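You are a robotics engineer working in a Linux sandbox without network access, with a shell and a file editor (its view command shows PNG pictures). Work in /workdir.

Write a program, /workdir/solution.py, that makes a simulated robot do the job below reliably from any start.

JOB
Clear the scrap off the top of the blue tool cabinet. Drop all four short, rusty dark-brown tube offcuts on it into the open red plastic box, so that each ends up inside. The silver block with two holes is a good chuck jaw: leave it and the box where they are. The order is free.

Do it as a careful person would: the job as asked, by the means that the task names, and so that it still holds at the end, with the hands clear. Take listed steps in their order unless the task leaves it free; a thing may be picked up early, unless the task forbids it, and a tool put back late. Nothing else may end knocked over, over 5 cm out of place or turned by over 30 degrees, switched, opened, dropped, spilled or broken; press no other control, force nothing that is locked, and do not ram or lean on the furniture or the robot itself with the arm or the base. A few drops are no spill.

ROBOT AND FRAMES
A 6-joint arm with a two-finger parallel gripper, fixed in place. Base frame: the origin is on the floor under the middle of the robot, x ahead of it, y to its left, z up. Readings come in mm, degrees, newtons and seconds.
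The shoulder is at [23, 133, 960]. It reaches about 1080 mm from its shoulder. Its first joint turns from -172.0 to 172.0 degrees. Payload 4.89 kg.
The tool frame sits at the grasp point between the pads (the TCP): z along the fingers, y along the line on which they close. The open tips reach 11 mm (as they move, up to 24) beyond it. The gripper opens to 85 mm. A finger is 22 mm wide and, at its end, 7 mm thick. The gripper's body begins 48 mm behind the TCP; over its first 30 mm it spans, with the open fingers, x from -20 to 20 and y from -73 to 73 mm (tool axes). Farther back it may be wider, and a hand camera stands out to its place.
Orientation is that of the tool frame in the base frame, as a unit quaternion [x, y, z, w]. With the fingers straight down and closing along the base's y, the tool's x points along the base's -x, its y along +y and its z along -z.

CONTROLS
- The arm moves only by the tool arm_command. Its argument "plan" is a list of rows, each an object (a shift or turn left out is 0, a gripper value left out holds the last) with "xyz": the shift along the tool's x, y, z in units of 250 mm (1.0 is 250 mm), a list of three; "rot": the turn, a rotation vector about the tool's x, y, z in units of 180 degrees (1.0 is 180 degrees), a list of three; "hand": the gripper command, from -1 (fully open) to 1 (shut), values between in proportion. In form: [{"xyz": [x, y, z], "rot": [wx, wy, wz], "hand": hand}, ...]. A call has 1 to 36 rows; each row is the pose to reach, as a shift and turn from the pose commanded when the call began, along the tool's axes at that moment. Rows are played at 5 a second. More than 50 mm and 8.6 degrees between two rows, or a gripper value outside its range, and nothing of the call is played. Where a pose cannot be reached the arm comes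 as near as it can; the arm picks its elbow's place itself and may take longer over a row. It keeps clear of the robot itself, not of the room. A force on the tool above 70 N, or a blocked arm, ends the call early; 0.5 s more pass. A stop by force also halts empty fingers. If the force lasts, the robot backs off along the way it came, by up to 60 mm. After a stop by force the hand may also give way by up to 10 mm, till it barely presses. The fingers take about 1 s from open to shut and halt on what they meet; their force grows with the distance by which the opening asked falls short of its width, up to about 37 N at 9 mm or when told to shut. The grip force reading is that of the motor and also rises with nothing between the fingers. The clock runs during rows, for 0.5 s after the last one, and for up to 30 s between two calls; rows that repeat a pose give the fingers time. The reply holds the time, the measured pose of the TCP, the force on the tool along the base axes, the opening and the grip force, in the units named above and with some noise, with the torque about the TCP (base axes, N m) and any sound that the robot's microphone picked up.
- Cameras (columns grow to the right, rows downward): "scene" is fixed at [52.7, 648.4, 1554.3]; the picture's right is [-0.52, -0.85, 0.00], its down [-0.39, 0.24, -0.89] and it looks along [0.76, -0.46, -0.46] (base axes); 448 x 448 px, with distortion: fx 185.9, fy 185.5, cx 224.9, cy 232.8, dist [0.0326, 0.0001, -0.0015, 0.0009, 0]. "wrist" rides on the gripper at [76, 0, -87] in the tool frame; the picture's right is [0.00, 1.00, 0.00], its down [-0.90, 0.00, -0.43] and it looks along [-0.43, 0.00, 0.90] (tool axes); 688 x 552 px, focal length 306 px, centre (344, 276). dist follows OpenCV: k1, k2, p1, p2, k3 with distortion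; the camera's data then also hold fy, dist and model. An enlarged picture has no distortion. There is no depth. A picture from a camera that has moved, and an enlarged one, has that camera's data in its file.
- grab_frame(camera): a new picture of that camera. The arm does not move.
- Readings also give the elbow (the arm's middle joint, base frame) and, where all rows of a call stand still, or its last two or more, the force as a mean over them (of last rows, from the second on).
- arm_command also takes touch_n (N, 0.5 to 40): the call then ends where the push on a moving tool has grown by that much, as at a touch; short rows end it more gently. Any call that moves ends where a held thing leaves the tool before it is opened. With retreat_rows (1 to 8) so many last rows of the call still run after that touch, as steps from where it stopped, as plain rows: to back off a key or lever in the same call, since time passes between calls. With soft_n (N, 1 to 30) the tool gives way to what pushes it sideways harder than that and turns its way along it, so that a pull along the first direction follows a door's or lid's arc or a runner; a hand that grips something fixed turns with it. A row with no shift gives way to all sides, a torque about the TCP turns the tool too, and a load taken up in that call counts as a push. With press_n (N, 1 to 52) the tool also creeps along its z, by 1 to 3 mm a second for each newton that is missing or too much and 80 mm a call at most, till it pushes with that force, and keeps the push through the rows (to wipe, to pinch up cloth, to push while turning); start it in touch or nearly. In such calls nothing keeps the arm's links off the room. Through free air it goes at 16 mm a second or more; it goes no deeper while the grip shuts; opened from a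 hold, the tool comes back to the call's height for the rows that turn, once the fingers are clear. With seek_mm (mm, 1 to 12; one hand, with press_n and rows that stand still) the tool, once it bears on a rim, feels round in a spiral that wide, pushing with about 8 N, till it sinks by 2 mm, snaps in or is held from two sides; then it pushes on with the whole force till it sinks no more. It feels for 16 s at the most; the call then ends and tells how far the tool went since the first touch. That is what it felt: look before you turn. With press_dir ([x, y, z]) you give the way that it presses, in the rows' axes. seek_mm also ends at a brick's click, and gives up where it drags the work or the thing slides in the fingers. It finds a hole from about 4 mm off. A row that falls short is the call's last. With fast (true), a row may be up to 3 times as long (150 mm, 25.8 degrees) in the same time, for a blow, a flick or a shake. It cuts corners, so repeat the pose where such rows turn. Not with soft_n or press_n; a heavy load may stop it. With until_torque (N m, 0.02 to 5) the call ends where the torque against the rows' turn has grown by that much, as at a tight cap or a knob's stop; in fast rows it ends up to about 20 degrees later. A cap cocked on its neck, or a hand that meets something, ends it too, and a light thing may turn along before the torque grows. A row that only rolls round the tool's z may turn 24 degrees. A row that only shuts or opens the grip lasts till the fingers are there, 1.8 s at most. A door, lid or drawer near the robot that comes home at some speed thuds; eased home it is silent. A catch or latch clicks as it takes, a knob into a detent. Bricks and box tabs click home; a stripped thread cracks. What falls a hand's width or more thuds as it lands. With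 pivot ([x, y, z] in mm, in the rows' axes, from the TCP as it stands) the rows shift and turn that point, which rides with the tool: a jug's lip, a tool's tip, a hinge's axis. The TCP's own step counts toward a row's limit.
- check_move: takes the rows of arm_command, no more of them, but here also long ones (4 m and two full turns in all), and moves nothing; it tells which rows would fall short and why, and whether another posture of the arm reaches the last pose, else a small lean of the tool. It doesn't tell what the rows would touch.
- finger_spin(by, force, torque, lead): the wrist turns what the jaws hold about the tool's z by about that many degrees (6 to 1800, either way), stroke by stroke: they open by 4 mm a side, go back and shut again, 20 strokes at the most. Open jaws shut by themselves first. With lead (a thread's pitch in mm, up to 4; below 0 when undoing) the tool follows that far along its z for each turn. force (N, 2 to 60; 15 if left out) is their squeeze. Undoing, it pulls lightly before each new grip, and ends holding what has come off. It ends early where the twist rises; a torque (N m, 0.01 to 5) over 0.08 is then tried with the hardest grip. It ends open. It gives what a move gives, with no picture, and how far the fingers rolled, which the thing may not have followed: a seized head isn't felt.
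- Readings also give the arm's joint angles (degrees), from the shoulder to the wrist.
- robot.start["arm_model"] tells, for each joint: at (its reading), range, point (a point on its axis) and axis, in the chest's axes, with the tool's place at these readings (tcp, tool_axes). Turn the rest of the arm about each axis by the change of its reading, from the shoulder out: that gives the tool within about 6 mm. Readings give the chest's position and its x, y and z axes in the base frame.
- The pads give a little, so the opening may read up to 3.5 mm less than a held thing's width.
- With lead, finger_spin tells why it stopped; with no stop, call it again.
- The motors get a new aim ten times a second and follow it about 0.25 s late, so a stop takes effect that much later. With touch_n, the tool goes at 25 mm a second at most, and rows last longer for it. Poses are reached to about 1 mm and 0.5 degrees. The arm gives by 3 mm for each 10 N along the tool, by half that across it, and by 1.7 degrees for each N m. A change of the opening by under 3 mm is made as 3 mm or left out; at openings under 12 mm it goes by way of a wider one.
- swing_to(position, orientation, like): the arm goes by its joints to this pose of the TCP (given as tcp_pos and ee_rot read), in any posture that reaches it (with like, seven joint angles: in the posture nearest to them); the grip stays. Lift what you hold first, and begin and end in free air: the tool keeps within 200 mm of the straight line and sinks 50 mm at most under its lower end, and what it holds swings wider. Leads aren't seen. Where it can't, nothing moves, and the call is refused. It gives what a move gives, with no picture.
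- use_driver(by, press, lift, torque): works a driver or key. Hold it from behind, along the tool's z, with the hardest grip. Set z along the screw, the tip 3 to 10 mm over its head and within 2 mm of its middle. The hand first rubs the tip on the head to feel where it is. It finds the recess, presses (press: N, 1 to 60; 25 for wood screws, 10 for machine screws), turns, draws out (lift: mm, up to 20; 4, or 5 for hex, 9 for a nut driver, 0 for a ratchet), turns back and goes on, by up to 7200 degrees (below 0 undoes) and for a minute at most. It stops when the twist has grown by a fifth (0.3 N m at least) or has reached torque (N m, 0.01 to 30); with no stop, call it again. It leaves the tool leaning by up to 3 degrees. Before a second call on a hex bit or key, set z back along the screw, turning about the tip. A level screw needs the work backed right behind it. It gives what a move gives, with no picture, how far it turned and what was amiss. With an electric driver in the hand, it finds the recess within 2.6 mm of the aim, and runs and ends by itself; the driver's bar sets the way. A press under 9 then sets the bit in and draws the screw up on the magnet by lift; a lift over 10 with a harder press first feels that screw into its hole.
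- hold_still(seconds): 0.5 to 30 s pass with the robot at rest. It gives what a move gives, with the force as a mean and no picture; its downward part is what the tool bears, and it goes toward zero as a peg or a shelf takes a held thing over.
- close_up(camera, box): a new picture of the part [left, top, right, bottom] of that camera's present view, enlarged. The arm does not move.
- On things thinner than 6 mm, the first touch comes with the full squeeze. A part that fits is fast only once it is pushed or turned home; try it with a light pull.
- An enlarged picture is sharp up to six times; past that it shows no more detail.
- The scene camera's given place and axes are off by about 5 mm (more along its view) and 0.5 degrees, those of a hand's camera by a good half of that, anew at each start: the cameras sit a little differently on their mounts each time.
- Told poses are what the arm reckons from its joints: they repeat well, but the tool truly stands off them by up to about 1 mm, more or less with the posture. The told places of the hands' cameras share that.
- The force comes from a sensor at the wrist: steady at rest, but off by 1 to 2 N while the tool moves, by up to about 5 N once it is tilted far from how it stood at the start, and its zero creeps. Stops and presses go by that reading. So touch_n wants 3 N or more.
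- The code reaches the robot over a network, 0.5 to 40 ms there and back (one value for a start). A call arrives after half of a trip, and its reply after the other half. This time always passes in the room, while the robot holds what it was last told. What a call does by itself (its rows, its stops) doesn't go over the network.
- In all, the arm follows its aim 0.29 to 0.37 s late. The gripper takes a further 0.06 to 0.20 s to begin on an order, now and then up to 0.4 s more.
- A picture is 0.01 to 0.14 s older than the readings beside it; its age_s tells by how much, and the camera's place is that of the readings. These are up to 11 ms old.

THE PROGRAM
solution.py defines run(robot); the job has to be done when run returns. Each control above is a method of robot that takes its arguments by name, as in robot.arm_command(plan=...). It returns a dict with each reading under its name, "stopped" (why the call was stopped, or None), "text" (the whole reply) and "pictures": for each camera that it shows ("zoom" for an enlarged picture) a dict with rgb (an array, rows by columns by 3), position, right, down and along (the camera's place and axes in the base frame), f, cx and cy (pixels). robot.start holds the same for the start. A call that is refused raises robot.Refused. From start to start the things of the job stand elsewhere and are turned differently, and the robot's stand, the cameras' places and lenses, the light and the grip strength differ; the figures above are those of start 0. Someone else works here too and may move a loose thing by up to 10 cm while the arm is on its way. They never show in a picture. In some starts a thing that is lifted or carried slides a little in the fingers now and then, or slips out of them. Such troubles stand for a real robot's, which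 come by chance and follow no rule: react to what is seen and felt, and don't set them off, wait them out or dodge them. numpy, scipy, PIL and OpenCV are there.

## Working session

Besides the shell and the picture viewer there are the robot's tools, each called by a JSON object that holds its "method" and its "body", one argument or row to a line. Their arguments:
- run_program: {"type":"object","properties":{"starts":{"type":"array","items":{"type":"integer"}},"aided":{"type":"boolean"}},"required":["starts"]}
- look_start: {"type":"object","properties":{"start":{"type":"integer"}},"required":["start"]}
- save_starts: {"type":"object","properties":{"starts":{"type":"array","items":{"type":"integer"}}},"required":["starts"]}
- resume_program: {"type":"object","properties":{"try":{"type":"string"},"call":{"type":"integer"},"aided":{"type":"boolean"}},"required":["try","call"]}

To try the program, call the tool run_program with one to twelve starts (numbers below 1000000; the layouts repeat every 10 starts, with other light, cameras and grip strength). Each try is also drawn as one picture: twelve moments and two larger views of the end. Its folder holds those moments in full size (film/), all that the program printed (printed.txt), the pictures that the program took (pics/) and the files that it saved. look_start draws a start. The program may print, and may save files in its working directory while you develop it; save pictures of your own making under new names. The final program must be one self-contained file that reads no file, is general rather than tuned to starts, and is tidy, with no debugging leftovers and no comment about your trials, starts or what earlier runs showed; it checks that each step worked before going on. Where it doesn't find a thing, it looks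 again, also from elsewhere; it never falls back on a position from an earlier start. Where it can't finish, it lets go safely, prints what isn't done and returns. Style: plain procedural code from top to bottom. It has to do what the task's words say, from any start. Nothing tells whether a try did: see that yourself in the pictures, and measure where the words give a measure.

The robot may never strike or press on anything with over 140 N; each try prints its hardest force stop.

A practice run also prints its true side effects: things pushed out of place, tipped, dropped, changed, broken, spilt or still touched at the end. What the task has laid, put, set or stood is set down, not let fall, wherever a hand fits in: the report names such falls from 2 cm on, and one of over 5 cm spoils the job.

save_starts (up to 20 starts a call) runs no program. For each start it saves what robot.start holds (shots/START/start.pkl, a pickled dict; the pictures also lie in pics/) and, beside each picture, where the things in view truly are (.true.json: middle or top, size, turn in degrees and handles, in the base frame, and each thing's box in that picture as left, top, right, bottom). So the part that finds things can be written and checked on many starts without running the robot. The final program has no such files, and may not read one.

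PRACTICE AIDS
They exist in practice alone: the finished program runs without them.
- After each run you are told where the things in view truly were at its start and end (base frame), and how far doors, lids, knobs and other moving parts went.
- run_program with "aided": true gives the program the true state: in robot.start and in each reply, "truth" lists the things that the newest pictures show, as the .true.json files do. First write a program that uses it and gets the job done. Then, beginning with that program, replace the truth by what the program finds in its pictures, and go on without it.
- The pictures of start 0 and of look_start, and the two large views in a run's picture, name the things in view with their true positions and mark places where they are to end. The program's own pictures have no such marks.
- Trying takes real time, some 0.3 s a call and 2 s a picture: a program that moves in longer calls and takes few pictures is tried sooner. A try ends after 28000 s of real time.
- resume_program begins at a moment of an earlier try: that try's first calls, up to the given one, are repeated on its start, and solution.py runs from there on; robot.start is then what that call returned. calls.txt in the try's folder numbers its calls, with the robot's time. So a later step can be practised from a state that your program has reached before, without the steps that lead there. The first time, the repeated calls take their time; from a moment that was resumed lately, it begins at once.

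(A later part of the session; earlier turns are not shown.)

```bash
cd /workdir/dev; cat c_plan.py
```

```text
# ---------------------------------------------------------------- keeping clear

def wall_distance(cabinet, points):
    """Distance from the wall, which rises just behind the cabinet's far edge."""
    sides = turn("z", cabinet["yaw"])[:2, :2]
    k = np.abs(sides[0]).argmax()
    return cabinet["half"][k] + WALL_BEHIND_MAT - (points[:, :2] - cabinet["centre"]) @ (sides[:, k] * np.sign(sides[0, k]))


def room_distance(job, points, tubes):
    """Distance of each point from the wall, the walls of the box, the jaw and the given offcuts."""
    box, jaw = job["box"], job["jaw"]
    distances = [wall_distance(job["cabinet"], points),
                 combine(np.abs(footprint_distance(box, points) + 3) - 3, points[:, 2] - box["top"] - 3)]
    if jaw is not None:
        distances.append(combine(footprint_distance(jaw, points), points[:, 2] - jaw["top"]))
    return np.min(distances + [tube_distance(tube, points) for tube in tubes], 0)


def swept_gap(job, before, points, tubes):
    """The least gap of points that have come straight from other places."""
    distances, steps = room_distance(job, points, tubes), before - points
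    close = distances < min(distances.min(), GOOD_GAP) + np.linalg.norm(steps, axis=1)
    between = points[close] + np.linspace(0, 1, 6)[1:-1, None, None] * steps[close]
    return room_distance(job, between.reshape(-1, 3), tubes).min(initial=distances.min())


def clearance(job, poses, shape, tubes, enough=LEAST_GAP):
    """The least gap that the arm and the shape (points in the tool frame) keep on the way through these poses."""
    gap = min(room_distance(job, position + shape[::23] @ axes.T, tubes).min() for position, axes in poses[::3])
    if gap < enough:
        return gap
    stances = [posture(job["arm"], pose) for pose in poses]
    margin = min(reach_margin(stance) for stance in stances)
    if margin < 0:
        return min(gap, margin)
    before = poses[0][0] + shape @ poses[0][1].T
    for (position, axes), stance in zip(poses, stances):
        points = position + shape @ axes.T
        gap = min(gap, swept_gap(job, before, points, tubes),
                  (room_distance(job, stance["balls"], tubes) - stance["radii"]).min() - 5)
        if gap < enough:
            break
        before = points
    return gap


def poses_along(job, waypoints, step_mm=20.0):
    poses = [waypoints[0]]
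    for waypoint in waypoints[1:]:
        poses += poses_between(job["arm"], poses[-1], waypoint, step_mm, 10.0)
    return poses


def all_tubes(job):
    return job["on_top"] + job["in_box"]


def other_tubes(job, tube):
    return [other for other in all_tubes(job) if other is not tube]


def route(job, start, goal, shape):
    """Waypoints through free air: straight if that is clear, else turning nearer to the robot."""
    options = [[goal]]
    for back in (60, 130, 220):
        middle = (start[0] + goal[0]) / 2
        middle[:2] -= back * unit(middle[:2] - job["arm"]["base"][:2])
        middle[2] = max(start[0][2], goal[0][2], job["box"]["top"] + 110)
        halfway = poses_along(job, [start, goal])
        options += [[(middle, halfway[len(halfway) // 2][1]), goal], [(middle, start[1]), (middle, goal[1]), goal]]
    best, best_gap = None, 0.0
    for waypoints in options:
        gap = clearance(job, poses_along(job, [start] + waypoints, 30.0)[1:], shape, all_tubes(job), best_gap)
        if gap > best_gap:
            best, best_gap = waypoints, gap
        if gap > GOOD_GAP:
            break
    return best


def travel(job, goal, shape, opening=None):
    waypoints = route(job, present_pose(job), goal, shape)
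    return waypoints is not None and move(job, waypoints, opening)


# ---------------------------------------------------------------- surveying

def camera_pose(job, eye, yaw, pitch):
    axes = turn("y", -pitch) @ turn("z", yaw) @ FINGERS_DOWN
    return eye - axes @ job["camera"]["offset"], axes


def mat_spots(job):
    spots = block_grid(job["cabinet"], job["cabinet"]["top"] + 25, 25, 15)
    return spots[footprint_distance(job["box"], spots) > 14]


def survey_spots(job):
    """Places where an offcut could be, and how much each matters."""
    level = job["cabinet"]["top"] + 25
    mat, floor, around = mat_spots(job), block_grid(job["box"], level, 40, 20), block_grid(job["box"], level, 40, -45)
    around = around[footprint_distance(job["cabinet"], around) > 15]
    doubts = np.reshape([tube["centre"] for tube in job["on_top"] if tube.get("doubtful")], (-1, 3))
    places = mat, floor, around, doubts
    return np.vstack(places), np.repeat([1.0, float(job["lifted"] > 0), 0.3, 80.0], [len(spots) for spots in places])


def well_seen(job, view, spots):
    """How well a view shows each spot, from 0 to 1: steeply from above is best."""
    sight = view["position"] - spots
    steep = sight[:, 2] / np.linalg.norm(sight, axis=1)
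    return in_sight(job, view, spots) * in_sight(job, view, spots + 50 * UP) * np.clip((steep - 0.65) / 0.25, 0, 1)


def next_view(job, views, yaws):
    """Go to the viewpoint that shows most of what the views so far show least, and look."""
    camera, top = job["camera"], job["cabinet"]["top"]
    spots, worth = survey_spots(job)
    for view in views:
        worth = worth * (1 - 0.8 * well_seen(job, view, spots))
    options = []
    for eye, yaw, pitch in itertools.product(block_grid(job["cabinet"], top + 430, 70, 10), yaws, (0, 12, 24, 36)):
        pose = camera_pose(job, eye, yaw, pitch)
        if reach_margin(posture(job["arm"], pose)) > 0 and all(np.linalg.norm(eye - view["position"]) > 80 for view in views):
            view = dict(camera, position=eye, axes=pose[1] @ camera["axes"])
            effort = np.linalg.norm(pose[0] - present_pose(job)[0]) / 3000 + pitch / 300
            options.append((worth @ well_seen(job, view, spots) * (1 - effort), pose))
    poses = [pose for _, pose in sorted(options, key=lambda option: -option[0])[:40]]
    for opening, pose in itertools.product((FULL_OPENING, round(job["reading"]["grip_width"])), poses):
        if clearance(job, [pose], hand_points(opening), [], 40) >= 40 and travel(job, pose, hand_points(opening), opening):
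            return [look(job)]
    return []


def first_survey(job):
    """Find the cabinet and the box, and calibrate the hand camera. Returns the views, or None."""
    position, axes = present_pose(job)
    picture = job["reading"]["pictures"]["wrist"]
    job["camera"] = {"offset": axes.T @ (picture["position"] - position)}
    for y, pitch in ((-130, 9), (100, 9), (-300, 9), (-130, 22), (-130, 0)):
        move(job, [camera_pose(job, np.array([460.0, y, NOMINAL_TOP + 520]), 0, pitch)], FULL_OPENING)
        views = [look(job)]
        job["box"] = guess_box(views[0])
        job["cabinet"] = job["box"] and fit_cabinet(job["box"], views, NOMINAL_TOP)
        if job["cabinet"]:
            break
    else:
        return None
    job["camera"].update(axes=present_pose(job)[1].T @ views[0]["axes"], f=views[0]["f"], centre=views[0]["centre"],
                         free=~grow(~views[0]["free"], 12))
    pads = sight_pads(job, views[0])
    for yaw in (80, -80):
        views += next_view(job, views, [yaw])
    job["mount"] = calibrate(pads, [ring for view in views for ring in find_rings(job, view)])
    views = [remount(view, job["mount"]) for view in views]
    top = mat_height(job["cabinet"], views)
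    job["cabinet"] = fit_cabinet(job["box"], views, top)
    job["box"] = fit_box(job, dict(job["box"], top=top + NOMINAL_BOX_HEIGHT), views, True)
    return views


def take_stock(job, views):
    """Update the box, the jaw and the offcuts from the views of one survey."""
    if not all(box_agrees(job, view) for view in views):
        job["box"] = fit_box(job, job["box"], views[-2:], False)
    for view in views:
        if "rings" not in view:
            job["cabinet"] = widen_cabinet(job["cabinet"], view)
            job["jaw"] = find_jaw(job, view) or job["jaw"]
            view["rings"] = find_rings(job, view)
    groups = group_rings([ring for view in views for ring in view["rings"]])
    tubes = [standing_tube(job, group) for group in groups if sum(ring["trust"] for ring in group) > SURE_RING]
    tubes += find_lying(job, views, tubes)
    if len(tubes) < OFFCUTS and len(views) >= 4:
        for spot in faint_spots(job, views, tubes):
            tubes += find_lying(job, views, tubes, spot)
    job["on_top"] = [tube for tube in tubes if footprint_distance(job["box"], tube["centre"]) > 0]
    job["in_box"] = [tube for tube in tubes if footprint_distance(job["box"], tube["centre"]) <= 0]


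def survey(job, views):
    """Look from more and more places until all offcuts and the jaw are accounted for."""
    for _ in range(7):
        if len(views) >= 2:
            take_stock(job, views)
            mat_seen = np.any([in_sight(job, view, mat_spots(job)) for view in views], 0).mean() > 0.97
            sure = not any(tube.get("doubtful") for tube in job["on_top"]) if job["on_top"] else mat_seen
            if len(all_tubes(job)) >= OFFCUTS and job["jaw"] and (sure or len(views) >= 4):
                return
        views = views + next_view(job, views, (0, 45, -45, 90, -90))
    take_stock(job, views)


# ---------------------------------------------------------------- picking up

def tool_axes(yaw, tilt, roll=0.0):
    """Fingers down, then tilted about the line on which they close, rolled about the other level line, and yawed."""
    return turn("z", yaw) @ turn("x", roll) @ turn("y", -tilt) @ FINGERS_DOWN


def standing_grip(tube, yaw, tilt, roll, depth, back):
    """The grip this far below the offcut's top; drawn back, a tilted hand holds it nearer to the fingertips."""
    aside = back * np.sin(np.radians(tilt)) * turn("z", yaw)[:, 0]
    return tube_top(tube) - UP * min(depth, tube["length"] - 31) - aside, tool_axes(yaw, tilt, roll)


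def standing_grips(job, tube):
    ahead = heading(tube["centre"] - job["arm"]["base"])
    for yaw, tilt, roll in itertools.product(range(-150, 151, 10), range(-48, 49, 8), (0, -6, 6, -12, 12)):
        for (depth, shallow), back in itertools.product(((30, 0), (19, 1.5), (8, 4)), (0, 20) if abs(tilt) > 20 else (0,)):
            grip = standing_grip(tube, ahead + yaw, tilt, roll, depth, back)
            for opening, narrow in ((58, 0), (46, 1)):
                yield abs(tilt) / 10 + abs(yaw) / 90 + abs(roll) / 3 + shallow + narrow + back / 8, grip, opening


def tip_depth(job, middle, axes, openings):
    """How far past the middle of a lying offcut the shut fingertips can go and still clear what is below."""
    corners = np.array([(x, side * (opening / 2 + y), fingertip(opening) - fingertip(min(openings)))
                        for opening in openings for x in (-11, 11) for y in (0, 7) for side in (1, -1)])
    points = middle + corners @ axes.T
    lip = footprint_distance(job["cabinet"], points + 5 * axes[:, 2]) > -3
    below = np.maximum(middle[2] - TUBE_RADIUS + 3, lip * (job["cabinet"]["top"] + LIP_HEIGHT + 1.5))
    return (points[:, 2] - below).min() / -axes[2, 2]


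def lying_grips(job, tube):
    """Across the offcut anywhere along it, or from end to end if it is short enough."""
    ahead, length = heading(tube["centre"] - job["arm"]["base"]), tube["length"]
    along, across = (length / 2 - 7) * tube["axis"], np.cross(UP, tube["axis"])
    kinds = [(yaw, roll, share * along, 2 * TUBE_RADIUS, opening, abs(roll) / 8 + 2 * abs(share) + narrow)
             for yaw in (0, 180) for roll in (0, -8, 8, -16, 16, -24, 24) for share in (0, -0.5, 0.5, -1, 1)
             for opening, narrow in ((54, 0), (43, 1))]
    if length < FULL_OPENING - 7 and abs(tube["axis"][2]) < 0.15:
        kinds += [(yaw, 0, aside * across, length, min(round(length) + 22, FULL_OPENING), 2.5 + abs(aside) / 4)
                  for yaw in (90, -90) for aside in (0, -6, 6)]
    for (yaw, roll, offset, width, opening, cost), tilt in itertools.product(kinds, range(-48, 49, 8)):
        yaw += heading(tube["axis"])
        axes, middle = tool_axes(yaw, tilt, roll), tube["centre"] + offset
        depth = tip_depth(job, middle, axes, (width, opening))
        if depth > 1.5:
            cost += abs(tilt) / 10 + abs((yaw - ahead + 180) % 360 - 180) / 90 + max(0, 7 - depth) ** 2 / 8
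            yield cost, (middle + (depth - fingertip(width)) * axes[:, 2], axes), opening


def grip_options(job, tube):
    """Ways to grip an offcut as (cost, pose, opening), cheapest first; those like a failed one cost more."""
    failed = [axes for centre, axes in job["failed"] if np.linalg.norm(centre - tube["centre"]) < 12]
    grips = standing_grips(job, tube) if stands(tube) else lying_grips(job, tube)
    return sorted([(cost + sum(2 + 4 * (np.sum(axes * pose[1]) > 2.9) for axes in failed), pose, opening)
                   for cost, pose, opening in grips], key=lambda option: option[0])


def way_out(job, tube, grip, first, second, lean):
    """From the grip to just above the offcut, then leaning over on to where it hangs higher than the box."""
    position, axes = grip
    heights = tube_points(tube)[:, 2]
    rise = heights.max() + 34 - position[2]
    climb = job["box"]["top"] + SLIDE_ROOM - heights.min() - rise
    above = position + rise * first
    return [grip, (above, axes), (above + climb * second, Rotation.from_rotvec(lean, degrees=True).as_matrix() @ axes)]


def usual_ways(job, tube, grip):
    """Ways out: away from a close neighbour, towards the cabinet's middle, straight up, or back to the robot."""
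    position, axes = grip
    points, others, cabinet = tube_points(tube), other_tubes(job, tube), job["cabinet"]
    inner = in_block_frame(cabinet, position).clip(110 - cabinet["half"], cabinet["half"] - 110)
    inward = from_block_frame(cabinet, inner, position[2]) - position
    homeward = np.append(unit(job["arm"]["base"][:2] - position[:2]), 0)
    backward = axes[:, 2] / axes[2, 2]
    options = [(UP, UP + inward / 180, 0), (UP, UP + inward / 450, 0), (UP, UP, 0), (UP, backward, 0),
               (UP, UP + 0.6 * homeward, 0), (backward, backward, 0), (UP, UP, 12), (UP, UP + 0.15 * homeward, 22)]
    if room_distance(job, points, others).min() < GOOD_GAP:
        away = max(circle(UP, 16), key=lambda side: room_distance(job, points + 6 * side + 10 * UP, others).min())
        options.insert(0, (UP + 0.12 * away, UP + 0.15 * away, 0))
    return [way_out(job, tube, grip, first, second, lean * np.cross(UP, homeward)) for first, second, lean in options]


def way_gap(job, tube, way, opening, needed):
    """The least gap on the way in with open fingers and on the way out with the offcut."""
    others, poses = other_tubes(job, tube), poses_along(job, way, 15)
    gap = clearance(job, poses, hand_points(opening), others + [tube], needed)
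    if gap > needed:
        gap = min(gap, clearance(job, poses, hand_points(2 * TUBE_RADIUS), others, needed))
    if gap > needed:
        load = (tube_points(tube) - way[0][0]) @ way[0][1]
        passing = [room_distance(job, position + load @ axes.T, others).min() for position, axes in poses]
< truncated lines 289-383 >
...ame(box, tops).clip(-box["half"], box["half"]), top[2])
    risks = sum(fall_risk(job, tube, start, end) for start, end in ((above, corners), (corners, tops), (tops, rims)))
    sagging = (np.vstack([tube_points(tube), tube_points(tube) - SAG * UP]) - grip[0]) @ axes
    shape = np.vstack([hand_points(plan["opening"]), hand_points(2 * TUBE_RADIUS), sagging])
    for k in np.argsort(risks)[:np.sum(risks < 0.9 * risks[-1])]:
        way = [(position, axes) for position in (above, corners[k], tops[k])]
        if clearance(job, poses_along(job, way), shape, other_tubes(job, tube), GOOD_GAP) >= GOOD_GAP:
            return [grip] + way
    return plan["way"]


def find_again(job, view, tube, close):
    """The offcut as this view shows it; None if it is not at its place, itself if that is hidden."""
    if stands(tube):
        for ring in view["rings"]:
            if np.linalg.norm((tube_top(tube) - ring["point"]) * [1, 1, 0.6]) < 12:
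                return standing_tube(job, [ring] if close else tube["rings"] + [ring])
        return None if close or in_sight(job, view, tube_top(tube) + 20 * circle(UP, 8)).all() else tube
    sightings = [rust_patch(job, view, other_tubes(job, tube), tube["centre"])]
    if not len(shares_of(tube, sightings, "rust")):
        return tube
    seen = fit_lying(tube, sightings)
    near = np.linalg.norm(seen["centre"] - tube["centre"]) < 12 and abs(seen["axis"] @ tube["axis"]) > 0.96
    return seen if near and shares_of(seen, sightings, "rust").sum() > 0.55 else None


def recheck(job, plan, close):
    """Look again on the way in and correct the aim. False if things are no longer as planned."""
    view, tube = look(job), plan["tube"]
    view["rings"], jaw = find_rings(job, view), find_jaw(job, view)
    if not box_agrees(job, view) or jaw and job["jaw"] and np.linalg.norm(jaw["centre"] - job["jaw"]["centre"]) > 10:
        return False
    for ring in view["rings"]:
        known = min(np.linalg.norm((tube_top(other) - ring["point"]) * [1, 1, 0.6]) for other in all_tubes(job)) < 12
        if not known and ring["trust"] > SURE_RING and footprint_distance(job["box"], ring["point"]) > 0:
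            return False
    seen = find_again(job, view, tube, close)
    if seen is None:
        return False
    centre = np.append(seen["centre"][:2], tube["centre"][2])
    spin = turn("z", 0 if stands(tube) else heading(seen["axis"]) - heading(tube["axis"]))
    plan["way"][:2] = [(centre + spin @ (position - tube["centre"]), spin @ axes) for position, axes in plan["way"][:2]]
    tube.update(centre=centre, axis=spin @ tube["axis"], rings=seen.get("rings"))
    return True


def descend(job, plan):
    """Go down into the grip, feeling for the mat beside a lying offcut. Fingertips that touch down ease off again."""
    (position, axes), tube = plan["way"][0], plan["tube"]
    if stands(tube):
        if move(job, plan["way"][1::-1], touch=True):
            return True
        highest = min(position[2] + 8, tube_top(tube)[2] - 8)
    else:
        move(job, plan["way"][1::-1] + [(position - 10 * UP, axes)], touch=True)
        highest = position[2] + 3
    reached = present_pose(job)[0]
    width = min(round(np.ptp(tube_points(tube) @ axes[:, 1])), FULL_OPENING)
    growth = hang(hand_points(width), axes) - hang(hand_points(plan["opening"]), axes)
    return reached[2] < highest and move(job, [(reached + (max(growth, 0) + 1) * UP, axes)])


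def withdraw(job, way):
    """Rise along what is left of the way out."""
    height = present_pose(job)[0][2]
    return move(job, [pose for pose in way[1:] if pose[0][2] > height] or way[-1:], step_mm=25)


def put_back(job, plan):
    """Set a held offcut down where it was taken from, and withdraw."""
    height = present_pose(job)[0][2]
    move(job, [pose for pose in plan["way"][::-1] if pose[0][2] < height + 3] or plan["way"][:1], touch=True)
    set_grip(job, plan["opening"])
    withdraw(job, plan["way"])


def pick(job, plan):
    """Grip the offcut and lift it to carrying height. Returns it in the tool frame, or None."""
    tube = plan["tube"]
    if not travel(job, plan["way"][2], hand_points(plan["opening"]), plan["opening"]) or not recheck(job, plan, False):
        return None
    if move(job, plan["way"][1:2], touch=True) and recheck(job, plan, True) and descend(job, plan):
        set_grip(job, 0)
        if holds_something(job):
            position, axes = present_pose(job)
            plan["way"] = carry_way(job, plan)
            job["on_top"] = [other for other in job["on_top"] if other is not tube]
            job["lifted"] += 1
            if withdraw(job, plan["way"]) and holds_something(job):
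                held = make_tube(axes.T @ (tube["centre"] - position), axes.T @ tube["axis"], tube["length"])
                return dict(held, tilt=heading([-axes[2, 2], -axes[2, 0]]))
            if holds_something(job):
                put_back(job, plan)
        set_grip(job, plan["opening"])
    withdraw(job, plan["way"])
    return None


# ---------------------------------------------------------------- freeing a lying offcut that cannot be gripped

def shoves(job, tube):
    """Ways to shove an offcut as (facing, direction): from an end with a slant, or straight along the box or the lip."""
    headings = [(heading(tube["axis"]) + side, slant) for side in (0, 180) for slant in (22, -22, 11, -11, 0)]
    headings += [(job[block]["yaw"] + side, 0) for block in ("box", "cabinet") for side in range(0, 360, 90)]
    return [(turn("z", facing)[:, 0], turn("z", facing + slant)[:, 0]) for facing, slant in headings]


def pushed(tube, facing, direction, stroke):
    """The offcut after a shove. In a slanting one its rear end follows the fingers while its front stays in line."""
    shift = stroke * direction
    if np.allclose(facing, direction):
        return dict(tube, centre=tube["centre"] + shift)
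    aside = shift - (shift @ facing) * facing
    span = np.sqrt(max(tube["length"] ** 2 - aside @ aside, 0)) * facing - aside
    return make_tube(tube["centre"] - facing * tube["length"] / 2 + shift + span / 2, span, tube["length"])


def push_start(job, behind, facing, axes, floor):
    """The position at which the front of the shut fingers is at a point, with their tips just above a level."""
    hand = hand_points(0)
    tips = hand[hand @ axes[2] < 1.5 * TUBE_RADIUS - hang(hand, axes)] @ axes.T
    front = tips[tips @ facing > (tips @ facing).max() - 4].mean(0)
    return np.append((behind - front)[:2], floor + 3 + hang(hand, axes))


def push_path(job, tube, facing, shift, others):
    """Poses in which the shut fingers pass over an offcut, come down behind it and shove it along; or None."""
    hand, points, top = hand_points(0), tube_points(tube), job["cabinet"]["top"]
    behind = tube["centre"] + facing * (((points - tube["centre"]) @ facing).min() - 10)
    floor = top + LIP_HEIGHT * (footprint_distance(job["cabinet"], np.array([behind, behind + shift])).max() > -15)
    hop, climb = (points[:, 2].max() + 12 - floor) * UP, (job["box"]["top"] + 60 - top) * UP
    homeward = np.append(unit((job["arm"]["base"] - behind)[:2]), 0)
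    stances = itertools.product(range(-180, 180, 15), range(-40, 41, 8), (0, -6, 6, -12, 12), (0, -5, 5))
    options = [(abs(abs(yaw) - 90) / 30 + abs(tilt) / 20 + abs(roll) / 8 + abs(aside) / 4, yaw, tilt, roll, aside)
               for yaw, tilt, roll, aside in stances]
    best, score = None, -np.inf
    for cost, yaw, tilt, roll, aside in sorted(options):
        needed = max(LEAST_GAP, score + cost + 0.5)
        if needed >= GOOD_GAP:
            break
        axes = tool_axes(heading(facing) + yaw, tilt, roll)
        start = push_start(job, behind + aside * np.cross(UP, facing), facing, axes, floor)
        end = start + 10 * facing + shift
        if clearance(job, [(start, axes)], hand, others, needed) <= needed:
            continue
        for lean in (0 * facing, 90 * homeward, 180 * homeward, 90 * (homeward + facing), 150 * (homeward + facing)):
            places = end + climb + lean, end - 8 * facing + hop, start + hop, start, end - shift, end
            path = [(place, axes) for place in places]
            if needed < GOOD_GAP and clearance(job, path[:1], hand, others, needed) > needed:
                gap = min(GOOD_GAP, clearance(job, poses_along(job, path), hand, others, needed))
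                if gap > needed:
                    best, score, needed = path, gap - cost, gap + 0.5
    return best


def plan_push(job, score):
    """The shove that brings an offcut to where it has the best grip, if that is well above this score."""
    best, score = None, 2 * score
    for stroke, tube in itertools.product((40, 80, 120, 180, 250, 340), [tube for tube in job["on_top"] if not stands(tube)]):
        others = other_tubes(job, tube)
        allowed = min(room_distance(job, tube_points(tube), others).min() - 3, GOOD_GAP)
        for facing, direction in shoves(job, tube):
            stages = [pushed(tube, facing, direction, step) for step in range(10, stroke + 1, 10)]
            swept = np.vstack([tube_points(stage) for stage in stages])
            if (abs(stages[-1]["axis"] @ tube["axis"]) < 0.8 or room_distance(job, swept, others).min() < allowed
                    or footprint_distance(job["cabinet"], swept).max() > 2):
                continue
            grip = plan_pick(dict(job, on_top=others), stages[-1], score)
            path = grip and push_path(job, tube, facing, stroke * direction, others)
            if path:
                best, score = path, 1.2 * grip["score"]
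        if score > 2 * POOR_SCORE:
            break
    return best


def push(job, path):
    """Follow the path of a shove to its end or to a touch, lift off, and leave by the way in."""
    if not travel(job, path[0], hand_points(FULL_OPENING), 0):
        return
    if move(job, path[1:2], touch=True):
        move(job, path[2:], touch=True)
        (position, axes), above = present_pose(job), path[1][0]
        move(job, [(above + (position - path[-1][0]) * [1, 1, 0], axes), path[1]], touch=True)
    move(job, path[:1], step_mm=25)


# ---------------------------------------------------------------- putting into the box

def plan_drop(job, held, opening):
    """Where to let go: waypoints to above a free spot of the box, and the pose on its floor."""
    start = present_pose(job)
    floor, rim = job["cabinet"]["top"] + BOX_FLOOR, job["box"]["top"]
    shape = np.vstack([hand_points(opening), tube_points(held)])
    options = []
    for spin, lean in itertools.product(range(-180, 180, 30), (0, -15, 15, -30, 30)):
        axes = tool_axes(heading(start[1][:, 1]) - 90 + spin, held["tilt"] + lean)
        for spot in block_grid(job["box"], floor + hang(shape, axes), 25, 55):
            cost = abs(spin) / 30 + abs(lean) / 2 + np.linalg.norm((spot - start[0])[:2]) / 60
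            options.append((cost, spot, axes))
    best, score = None, -np.inf
    for cost, spot, axes in sorted(options, key=lambda option: option[0]):
        needed = max(LEAST_GAP, score + cost + 0.5)
        if needed >= 24:
            break
        low, high = (spot, axes), (spot + UP * (rim + SLIDE_ROOM - floor), axes)
        if reach_margin(posture(job["arm"], high)) < 0:
            continue
        gap = min(24, clearance(job, poses_along(job, [low, high], 35), shape, job["in_box"], needed))
        waypoints = gap > needed and route(job, start, high, shape)
        if waypoints:
            best, score = (waypoints, low), gap - cost
    return best


def deliver(job, held):
    """Carry the offcut over the box, lower it till it touches the floor, let go and withdraw."""
    opening = min(round(job["reading"]["grip_width"]) + 19, FULL_OPENING)
    for _ in range(4):
        drop = holds_something(job) and plan_drop(job, held, opening)
        if not drop:
            return
        waypoints, (spot, axes) = drop
        if not move(job, waypoints, step_mm=35) or not holds_something(job):
            continue
        view = look(job, held)
        if not box_agrees(job, view):
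            job["box"] = fit_box(job, job["box"], [view], False)
            continue
        move(job, [(spot - 10 * UP, axes)], touch=True)
        if holds_something(job) and present_pose(job)[0][2] > spot[2] + SLIDE_ROOM:
            job["in_box"].append(make_tube(spot, UP, TUBE_LENGTHS[1]))
        else:
            set_grip(job, opening)
        move(job, waypoints[-1:], step_mm=30)


# ---------------------------------------------------------------- the job

def move_one(job):
    """Make one attempt to get an offcut into the box, or at least to free one. False if there is no way."""
    plan = choose_pick(job)
    score = plan["score"] if plan else 0.0
    path = score < POOR_SCORE and job["pushes"] < MOST_PUSHES and plan_push(job, score)
    if path:
        job["pushes"] += 1
        push(job, path)
        return True
    if plan is None:
        return False
    held = pick(job, plan)
    if held is None:
        job["failed"].append((plan["tube"]["centre"], plan["way"][0][1]))
        return True
    deliver(job, held)
    if holds_something(job):
        travel(job, plan["way"][-1], np.vstack([hand_points(2 * TUBE_RADIUS), tube_points(held)]))
        put_back(job, plan)
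    return True


def clear_cabinet(job):
    views, idle = first_survey(job), 0
    if views is None:
        return
    survey(job, views)
    for _ in range(MOST_ATTEMPTS):
        if idle == 3 or not job["on_top"] and len(job["in_box"]) >= OFFCUTS:
            return
        idle = 0 if move_one(job) else idle + 1
        survey(job, [])


def let_go(job):
    """After a refused call: set down whatever is in the hand and rise clear of the cabinet."""
    position, axes = present_pose(job)
    if holds_something(job):
        move(job, [(position + (job["cabinet"]["top"] - position[2]) * UP, axes)], touch=True)
        set_grip(job, min(job["reading"]["grip_width"] + 19, FULL_OPENING))
    move(job, [(position + max(0, NOMINAL_TOP + 300 - position[2]) * UP, axes)], touch=True)


def run(robot):
    job = {"robot": robot, "reading": robot.start, "arm": arm_geometry(robot.start), "mount": np.zeros(6),
           "cabinet": None, "box": None, "jaw": None, "on_top": [], "in_box": [],
           "lifted": 0, "pushes": 0, "failed": []}
    try:
        clear_cabinet(job)
    except robot.Refused as refusal:
        print(f"The robot refused a call: {refusal}")
        with contextlib.suppress(robot.Refused):
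            let_go(job)
    if not job["cabinet"]:
        print("Not done: the cabinet with the red box was not found; no offcut was moved.")
    elif job["on_top"] or len(job["in_box"]) < OFFCUTS:
        print(f"Not done: {len(job['in_box'])} of {OFFCUTS} offcuts seen in the box, {len(job['on_top'])} on the cabinet.")
    else:
        print(f"Done: all {OFFCUTS} offcuts are in the box.")
```

```bash
cd /workdir/dev; cat a_base.py; cat build.sh; cat x_slot.py; cat z_debug.py; cat seq.py
```

```text
"""Clear four rusty tube offcuts off a tool cabinet into the red box that stands on it.

The hand camera surveys the cabinet top. Each offcut is then gripped in a pose that keeps the
hand and arm clear of everything else, carried low to the box, lifted in and let go on its floor.
Lengths are in mm and angles in degrees, in the base frame. A pose is (position, axes).
"""
import contextlib
import functools
import itertools

import cv2
import numpy as np
from scipy.ndimage import map_coordinates
from scipy.optimize import differential_evolution, least_squares
from scipy.spatial.transform import Rotation

OFFCUTS = 4
TUBE_RADIUS = 15.0
RING_RADIUS = 13.75           # middle of the bright sawn face
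LIT_RADIUS = 13.5             # how far from its axis a lying offcut looks bright
TUBE_LENGTHS = (35.0, 110.0)  # shortest and longest thing that is taken for an offcut
NOMINAL_TOP = 960.0           # the nominal heights only seed the fits
NOMINAL_BOX_HEIGHT = 170.0
NOMINAL_JAW_HEIGHT = 40.0
BOX_FLOOR = 4.0
LIP_HEIGHT = 12.0
WALL_BEHIND_MAT = 20.0

UP = np.array([0.0, 0.0, 1.0])
FINGERS_DOWN = np.diag([-1.0, 1.0, -1.0])
FULL_OPENING, NARROW_OPENING = 85.0, 44.0
TOUCH_N = 6.0
SLIDE_ROOM = 62.0             # an offcut may slide down in the fingers by almost this much and still be held
SAG = 25.0                    # room for such sliding while it is carried low
GOOD_GAP, LEAST_GAP = 13.0, 2.0
SURE_RING = 0.45
POOR_SCORE = 2.0
MOST_ATTEMPTS, MOST_PUSHES = 30, 5


# ---------------------------------------------------------------- geometry

def unit(vector):
    return np.asarray(vector, float) / np.linalg.norm(vector)


def turn(axis, degrees):
    return cv2.Rodrigues(np.radians(degrees) * np.eye(3)["xyz".index(axis)])[0]


def heading(vector):
    return np.degrees(np.arctan2(vector[1], vector[0]))


def make_block(x, y, yaw, half_x, half_y, top):
    """An upright cuboid: the cabinet, the box or the jaw."""
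    return {"centre": np.array([x, y]), "yaw": yaw, "half": np.array([half_x, half_y]), "top": top}


def block_values(block):
    return np.array([*block["centre"], block["yaw"], *block["half"], block["top"]])


def block_around(points, top):
    (x, y), (size_x, size_y), yaw = cv2.minAreaRect(np.float32(points[:, :2]))
    return make_block(x, y, yaw, size_x / 2, size_y / 2, top)


def in_block_frame(block, points):
    return (np.asarray(points)[..., :2] - block["centre"]) @ turn("z", block["yaw"])[:2, :2]


def from_block_frame(block, local, z):
    flat = block["centre"] + np.asarray(local) @ turn("z", block["yaw"])[:2, :2].T
    return np.concatenate([flat, np.full(flat.shape[:-1] + (1,), z)], -1)


def block_corners(block, bottom):
    local = block["half"] * [[1, 1], [-1, 1], [-1, -1], [1, -1]]
    return np.vstack([from_block_frame(block, local, z) for z in (block["top"], bottom)])


def block_grid(block, z, step, inset):
    ranges = [np.linspace(inset - h, h - inset, max(2, int(2 * (h - inset) / step) + 1)) for h in block["half"]]
    return from_block_frame(block, list(itertools.product(*ranges)), z)


def combine(a, b):
    """Signed distance to the intersection of two shapes whose distances are at right angles."""
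    return np.hypot(np.maximum(a, 0), np.maximum(b, 0)) + np.minimum(np.maximum(a, b), 0)


def footprint_distance(block, points):
    beyond = np.abs(in_block_frame(block, points)) - block["half"]
    return combine(beyond[..., 0], beyond[..., 1])


def make_tube(centre, axis, length):
    return {"centre": np.asarray(centre, float), "axis": unit(axis), "length": float(length)}


def stands(tube):
    return abs(tube["axis"][2]) > 0.9


def tube_top(tube):
    return tube["centre"] + tube["axis"] * tube["length"] / 2


def tube_distance(tube, points):
    offset = points - tube["centre"]
    along = offset @ tube["axis"]
    across = np.linalg.norm(offset - along[..., None] * tube["axis"], axis=-1)
    return combine(across - TUBE_RADIUS, np.abs(along) - tube["length"] / 2)


def circle(normal, count):
    first = unit(np.cross(normal, [1.0, 0.0, 0.0] if abs(normal[2]) > 0.7 else UP))
    angles = np.linspace(0, 2 * np.pi, count, endpoint=False)[:, None]
    return np.cos(angles) * first + np.sin(angles) * np.cross(normal, first)


def tube_points(tube, slices=7):
    middles = tube["centre"] + np.outer(np.linspace(-0.5, 0.5, slices) * tube["length"], tube["axis"])
    return (middles[:, None] + TUBE_RADIUS * circle(tube["axis"], 16)).reshape(-1, 3)


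# ---------------------------------------------------------------- the hand and the arm

def fingertip(opening):
    """How far the tips reach beyond the TCP; they swing on 57 mm links."""
    return np.sqrt(57.0 ** 2 - (opening / 2 - 6) ** 2) - 33.0


def finger_cuboids(opening):
    """Fingers, their linkage and the palm as (x0, x1, y0, y1, z0, z1) in the tool frame."""
    y, tip = opening / 2, fingertip(opening)
    finger = [(-11, 11, y, y + 7, tip - 38, tip),
              (-8, 8, y + 7, y + 14, tip - 38, tip - 6),
              (-14, 14, y, y + 20, tip - 46, tip - 38),
              (-14, 14, y, y + 33, tip - 62, tip - 45),
              (-20, 20, y, y + 16, tip - 62, tip - 45),
              (-20, 20, 6, max(y + 16, 40), -95, min(tip - 62, -44)),
              (-14, 14, 6, max(y + 33, 60), -64, min(tip - 62, -44)),
              (-14, 14, 6, 61.5 + 0.14 * opening, -95, -64)]
    mirrored = [(x0, x1, -y1, -y0, z0, z1) for x0, x1, y0, y1, z0, z1 in finger]
    return finger + mirrored + [(-20, 20, -42, 42, -103, -48)]


@functools.lru_cache(maxsize=None)
def hand_points(opening):
    """Points on the surface of the whole hand, camera included, in the tool frame."""
    housing, bracket, camera = (-55, -36, -18, 18, -122, -84), (36, 70, -6, 6, -128, -103), (62, 98, -14, 14, -117, -83)
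    parts = []
    for cuboid in finger_cuboids(opening) + [housing, bracket, camera]:
        low, high = np.array(cuboid[0::2], float), np.array(cuboid[1::2], float)
        grid = np.array(list(itertools.product(*[np.linspace(a, b, int((b - a) / 9) + 2) for a, b in zip(low, high)])))
        parts.append(grid[(np.isclose(grid, low) | np.isclose(grid, high)).any(1)])
    parts += [38.5 * circle(UP, 24) + [0, 0, z] for z in range(-102, -200, -8)]
    return np.vstack(parts)


def hang(shape, axes):
    """How far a shape in the tool frame reaches below the TCP."""
    return -(shape @ axes[2]).min()


def arm_geometry(start):
    model = start["arm_model"]
    point, axis = np.array(model["point"]), np.array(model["axis"])
    elbow = point[3] - point[1]
    tool_z = np.array(model["tool_axes"])[:, 2]
    to_tcp = np.array(model["tcp"]) - point[5]
    return {"base": np.array(start["chest position"]) + point[0],
            "upper": np.linalg.norm(np.cross(elbow, axis[1])),
            "fore": np.linalg.norm(np.cross(point[4] - point[3], axis[1])),
            "side": (point[5] - point[0]) @ axis[1],
            "wrist": np.linalg.norm(np.cross(to_tcp, tool_z)),
            "hand": to_tcp @ tool_z}


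def posture(arm, pose):
    """The elbow-up posture for a pose: spare reach, first and last joint, and balls that cover the links."""
    position, axes = pose
    wrist = position - arm["hand"] * axes[:, 2]
    offset = wrist - arm["base"]
    pan = heading(offset) - np.degrees(np.arcsin(min(1.0, arm["side"] / np.hypot(*offset[:2]))))
    outward, sideways = turn("z", pan)[:, 0], turn("z", pan)[:, 1]
    link = unit(np.cross(axes[:, 2], sideways))
    knee = wrist - arm["wrist"] * link
    forearm_end = knee - arm["side"] * sideways
    span = np.linalg.norm(forearm_end - arm["base"])
    chord = (forearm_end - arm["base"]) / span
    foot = min(arm["upper"], (arm["upper"] ** 2 - arm["fore"] ** 2 + span ** 2) / (2 * span))
    elbow = arm["base"] + foot * chord + np.sqrt(arm["upper"] ** 2 - foot ** 2) * np.cross(chord, sideways)
    roll = np.degrees(np.arctan2(np.cross(axes[:, 0], link) @ axes[:, 2], -link @ axes[:, 0]))
    links = [(wrist + 60 * axes[:, 2], wrist - 30 * axes[:, 2], 46, 4), (wrist, knee - 25 * link, 46, 5),
             (knee, forearm_end - 25 * sideways, 48, 6), (forearm_end, elbow, 50, 12),
             (elbow + arm["side"] * sideways, arm["base"] + arm["side"] * sideways, 65, 10)]
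    return {"spare": arm["upper"] + arm["fore"] - span, "pan": pan, "roll": roll,
            "balls": np.vstack([np.linspace(a, b, count) for a, b, _, count in links]),
            "radii": np.concatenate([np.full(count, radius) for _, _, radius, count in links])}


def reach_margin(stance):
    """Positive for a posture that stays clear of the stretched elbow and of the last joint's stops."""
    return min(stance["spare"] - 7, 165 - abs(stance["roll"]))


def lean_and_yaw(arm, pose):
    """An orientation as a lean from the vertical and a yaw that is unwound like the last joint."""
    normal = np.cross(-UP, pose[1][:, 2])
    lean = normal / max(np.linalg.norm(normal), 1e-9) * np.arccos(np.clip(-pose[1][2, 2], -1, 1))
    yaw = heading(Rotation.from_rotvec(-lean).apply(pose[1][:, 1])) - 90
    stance = posture(arm, pose)
    return np.array([*lean, yaw + 360 * np.round((stance["pan"] - stance["roll"] - yaw) / 360)])


def poses_between(arm, start, goal, step_mm, step_degrees):
    first, last = lean_and_yaw(arm, start), lean_and_yaw(arm, goal)
    degrees = np.hypot(np.degrees(np.linalg.norm(last[:3] - first[:3])), last[3] - first[3])
    count = int(max(1, np.ceil(np.linalg.norm(goal[0] - start[0]) / step_mm), np.ceil(degrees / step_degrees)))
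    poses = []
    for share in np.arange(1, count + 1) / count:
        angles = first + share * (last - first)
        axes = Rotation.from_rotvec(angles[:3]).as_matrix() @ turn("z", angles[3]) @ FINGERS_DOWN
        poses.append((start[0] + share * (goal[0] - start[0]), axes))
    return poses


def present_pose(job):
    reading = job["reading"]
    return np.array(reading["tcp_pos"], float), Rotation.from_quat(reading["ee_rot"]).as_matrix()


def grip_command(opening):
    return float(np.clip(1 - 2 * opening / FULL_OPENING, -1, 1))


def move(job, waypoints, opening=None, touch=False, step_mm=40.0):
    """Go through the waypoints; with touch, slowly and ending at any contact. True if it arrived."""
    poses = [present_pose(job)]
    for waypoint in waypoints:
        poses += poses_between(job["arm"], poses[-1], waypoint, step_mm, 7.5)
    poses = poses[1:] + poses[-1:]
    for first in range(0, len(poses), 36):
        position, axes = present_pose(job)
        rows = [{"xyz": (axes.T @ (p - position) / 250).tolist(),
                 "rot": (Rotation.from_matrix(axes.T @ a).as_rotvec() / np.pi).tolist()}
                for p, a in poses[first:first + 36]]
        if opening is not None:
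            rows[0]["hand"] = grip_command(opening)
        options = {"touch_n": TOUCH_N} if touch else {}
        job["reading"] = job["robot"].arm_command(plan=rows, **options)
        if job["reading"]["stopped"] or np.linalg.norm(present_pose(job)[0] - poses[first:first + 36][-1][0]) > 8:
            return False
    return True


def set_grip(job, opening):
    job["reading"] = job["robot"].arm_command(plan=[{"hand": grip_command(opening)}] * 3)


def holds_something(job):
    return job["reading"]["grip_width"] > 15 and job["reading"]["grasp_force"] > 8


#!/bin/bash
cd /workdir/dev
cat a_base.py b_see.py $(ls b2_*.py 2>/dev/null) c_plan.py > final.py
if [ "$1" = final ]; then cp final.py ../solution.py; else cat final.py z_debug.py > ../solution.py; fi
python3 -m py_compile ../solution.py && rm -rf ../__pycache__


# practice only: handle the offcut behind the box alone, and let it fall there until it lies
_withdraw, _pick, _choose, _move_one = withdraw, pick, choose_pick, move_one
_state = {"n": 0}
def choose_pick(job):
    target = max(job["on_top"], key=lambda t: t["centre"][0] - t["centre"][1] + 500 * (not stands(t)))
    rest = [t for t in job["on_top"] if t is not target]
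    return _choose(dict(job, on_top=[target], in_box=job["in_box"] + rest))
def move_one(job):
    if job["in_box"]:
        print("slot offcut in box after", _state["n"], "drops and", job["pushes"], "pushes"); job["on_top"] = []
        globals()["OFFCUTS"] = 1; globals()["survey"] = lambda *a: None
        return True
    print("at", *[_fmt(t) for t in job["on_top"] if not stands(t)])
    return _move_one(job)
def pick(job, plan):
    _state["drop"] = stands(plan["tube"]) and _state["n"] < 4 and plan["tube"]["centre"][1] < -80
    return _pick(job, plan)
def withdraw(job, way):
    if not (holds_something(job) and _state["drop"]):
        return _withdraw(job, way)
    _state["n"] += 1
    rng = np.random.default_rng(int(abs(job["mount"][0]) * 1e6) % 100000 + job["lifted"])
    poses = [present_pose(job)]
    for waypoint in way[1:]:
        poses += poses_between(job["arm"], poses[-1], waypoint, 25, 7.5)
    poses = poses[1:37]
    k = int(rng.integers(4, 7)); position, axes = present_pose(job)
    wobble = Rotation.from_rotvec(rng.normal(size=3) * 0.7, degrees=True).as_matrix()
    rows = [{"xyz": (axes.T @ (p - position) / 250).tolist(), "rot": (Rotation.from_matrix(axes.T @ a @ (wobble if j >= k - 2 else np.eye(3))).as_rotvec() / np.pi).tolist()} for j, (p, a) in enumerate(poses)]
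    rows[k - 1]["hand"] = grip_command(44)
    job["reading"] = job["robot"].arm_command(plan=rows)
    return False


import pickle as _pickle, time as _time, traceback as _tb
np.set_printoptions(precision=1, suppress=True, linewidth=220)
_run = run
_f = open("log.txt", "w")
def _p(*a): print(*a, file=_f, flush=True)
_log, _snaps = [], []
class _Proxy:
    def __init__(self, robot):
        self._r = robot; self.start = robot.start; self.Refused = robot.Refused
    def __getattr__(self, name):
        def call(**kw):
            r = getattr(self._r, name)(**kw)
            _log.append((name, kw, r))
            if name == "arm_command":
                if r["stopped"] and not ("touch_n" in kw and "as much as was asked" in r["stopped"] and (r["grasp_force"] > 8 or r["tcp_pos"][2] < 1000)): print(f"#{len(_log)} {r['tcp_pos']} w={r['grip_width']}", r["stopped"][17:45])
                _p(f"  #{len(_log)} t={r['time']} rows={len(kw['plan'])} {'touch' if 'touch_n' in kw else ''} tcp={r['tcp_pos']} w={r['grip_width']} g={r['grasp_force']} f={r['force']}", r["stopped"] or "", r.get("sound", ""))
            else:
                _p(f"  #{len(_log)} {name}")
            return r
        return call
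def _fmt(t): return f"{'S' if stands(t) else 'L'}{t['centre']}L{t['length']:.0f}" + ("" if stands(t) else f"@{heading(t['axis']):.0f}")
def _wrap(name, show):
    f = globals()[name]
    def g(*a, **k):
        t = _time.process_time(); r = f(*a, **k)
        if name == "recheck" and not r: print(f"#{len(_log)} recheck False", a[2])
        _p(name, f"({_time.process_time()-t:.1f}s)", show(r, *a)); return r
    globals()[name] = g
def _stock(r, job, *a):
    _snaps.append((len(_log), {k: _strip(v) for k, v in job.items() if k not in ("robot", "reading")}))
    return f"top {' '.join(map(_fmt, job['on_top']))} | in {' '.join(map(_fmt, job['in_box']))} | cab {block_values(job['cabinet'])[[0,1,3,4]]} box {block_values(job['box'])} jaw {job['jaw'] and job['jaw']['centre']}"
def _strip(v):
    if isinstance(v, list): return [_strip(x) for x in v]
    if isinstance(v, dict): return {k: _strip(x) for k, x in v.items() if k not in ("rings", "view", "views")}
    return v
_wrap("first_survey", lambda r, job: f"mount {job['mount']} cab {job['cabinet'] and block_values(job['cabinet'])}")
_wrap("take_stock", _stock)
_wrap("choose_pick", lambda p, job: p and f"{_fmt(p['tube'])} score {p['score']:.1f} open {p['opening']} z {p['way'][0][1][:,2].round(2).tolist()} yaw {heading(p['way'][0][1][:,1])-90:.0f} {p['way'][0][0]} {p['way'][2][0]}")
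_wrap("search_pick", lambda p, *a: (print("search", p and round(2 * p["score"], 1)), p and p["score"])[1])
_wrap("recheck", lambda r, job, p, *a: f"{r} {_fmt(p['tube'])}")
_wrap("put_back", lambda r, *a: print("PUT BACK"))
_wrap("plan_push", lambda r, *a: (print("push", r and (r[3][0], r[5][0])), r and (r[3][0], r[5][0]))[1])
_wrap("plan_drop", lambda r, *a: r and f"{len(r[0])} {r[1][0]} z {r[1][1][:,2].round(2).tolist()}")
def run(robot):
    try:
        _run(_Proxy(robot))
    finally:
        _pickle.dump((robot.start, _log, _snaps), open("log.pkl", "wb"))
import sys,glob,json,re,numpy as np
for d in sorted(glob.glob(f'/workdir/runs/{sys.argv[1]}_*')):
    calls=[l.split() for l in open(d+'/calls.txt') if l.strip()]
    fs=sorted(glob.glob(d+'/pics/*_wrist.json'))
    ps=[json.load(open(f)) for f in fs]
    s=''; 
    g=[c for c in calls if c[3]=='grab_frame']
    ps=ps[-len(g):]; fs=fs[-len(g):]
    k=0; n=0
    for c in calls:
        if c[3]=='grab_frame':
            z=ps[k]['position'][2]
            s+=(f'{n}' if n!=1 else '')+('S' if abs(z-1390)<8 else 'c' if z<1250 else 'h'); n=0; k+=1
        else: n+=1
    print(d[-4:],len(calls),s)
```

```bash
cd /workdir/dev; ./build.sh; cat final.py x_slot.py z_debug.py > ../solution.py; python3 -m py_compile ../solution.py; rm -rf ../__pycache__
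```

```text
(no output)
```

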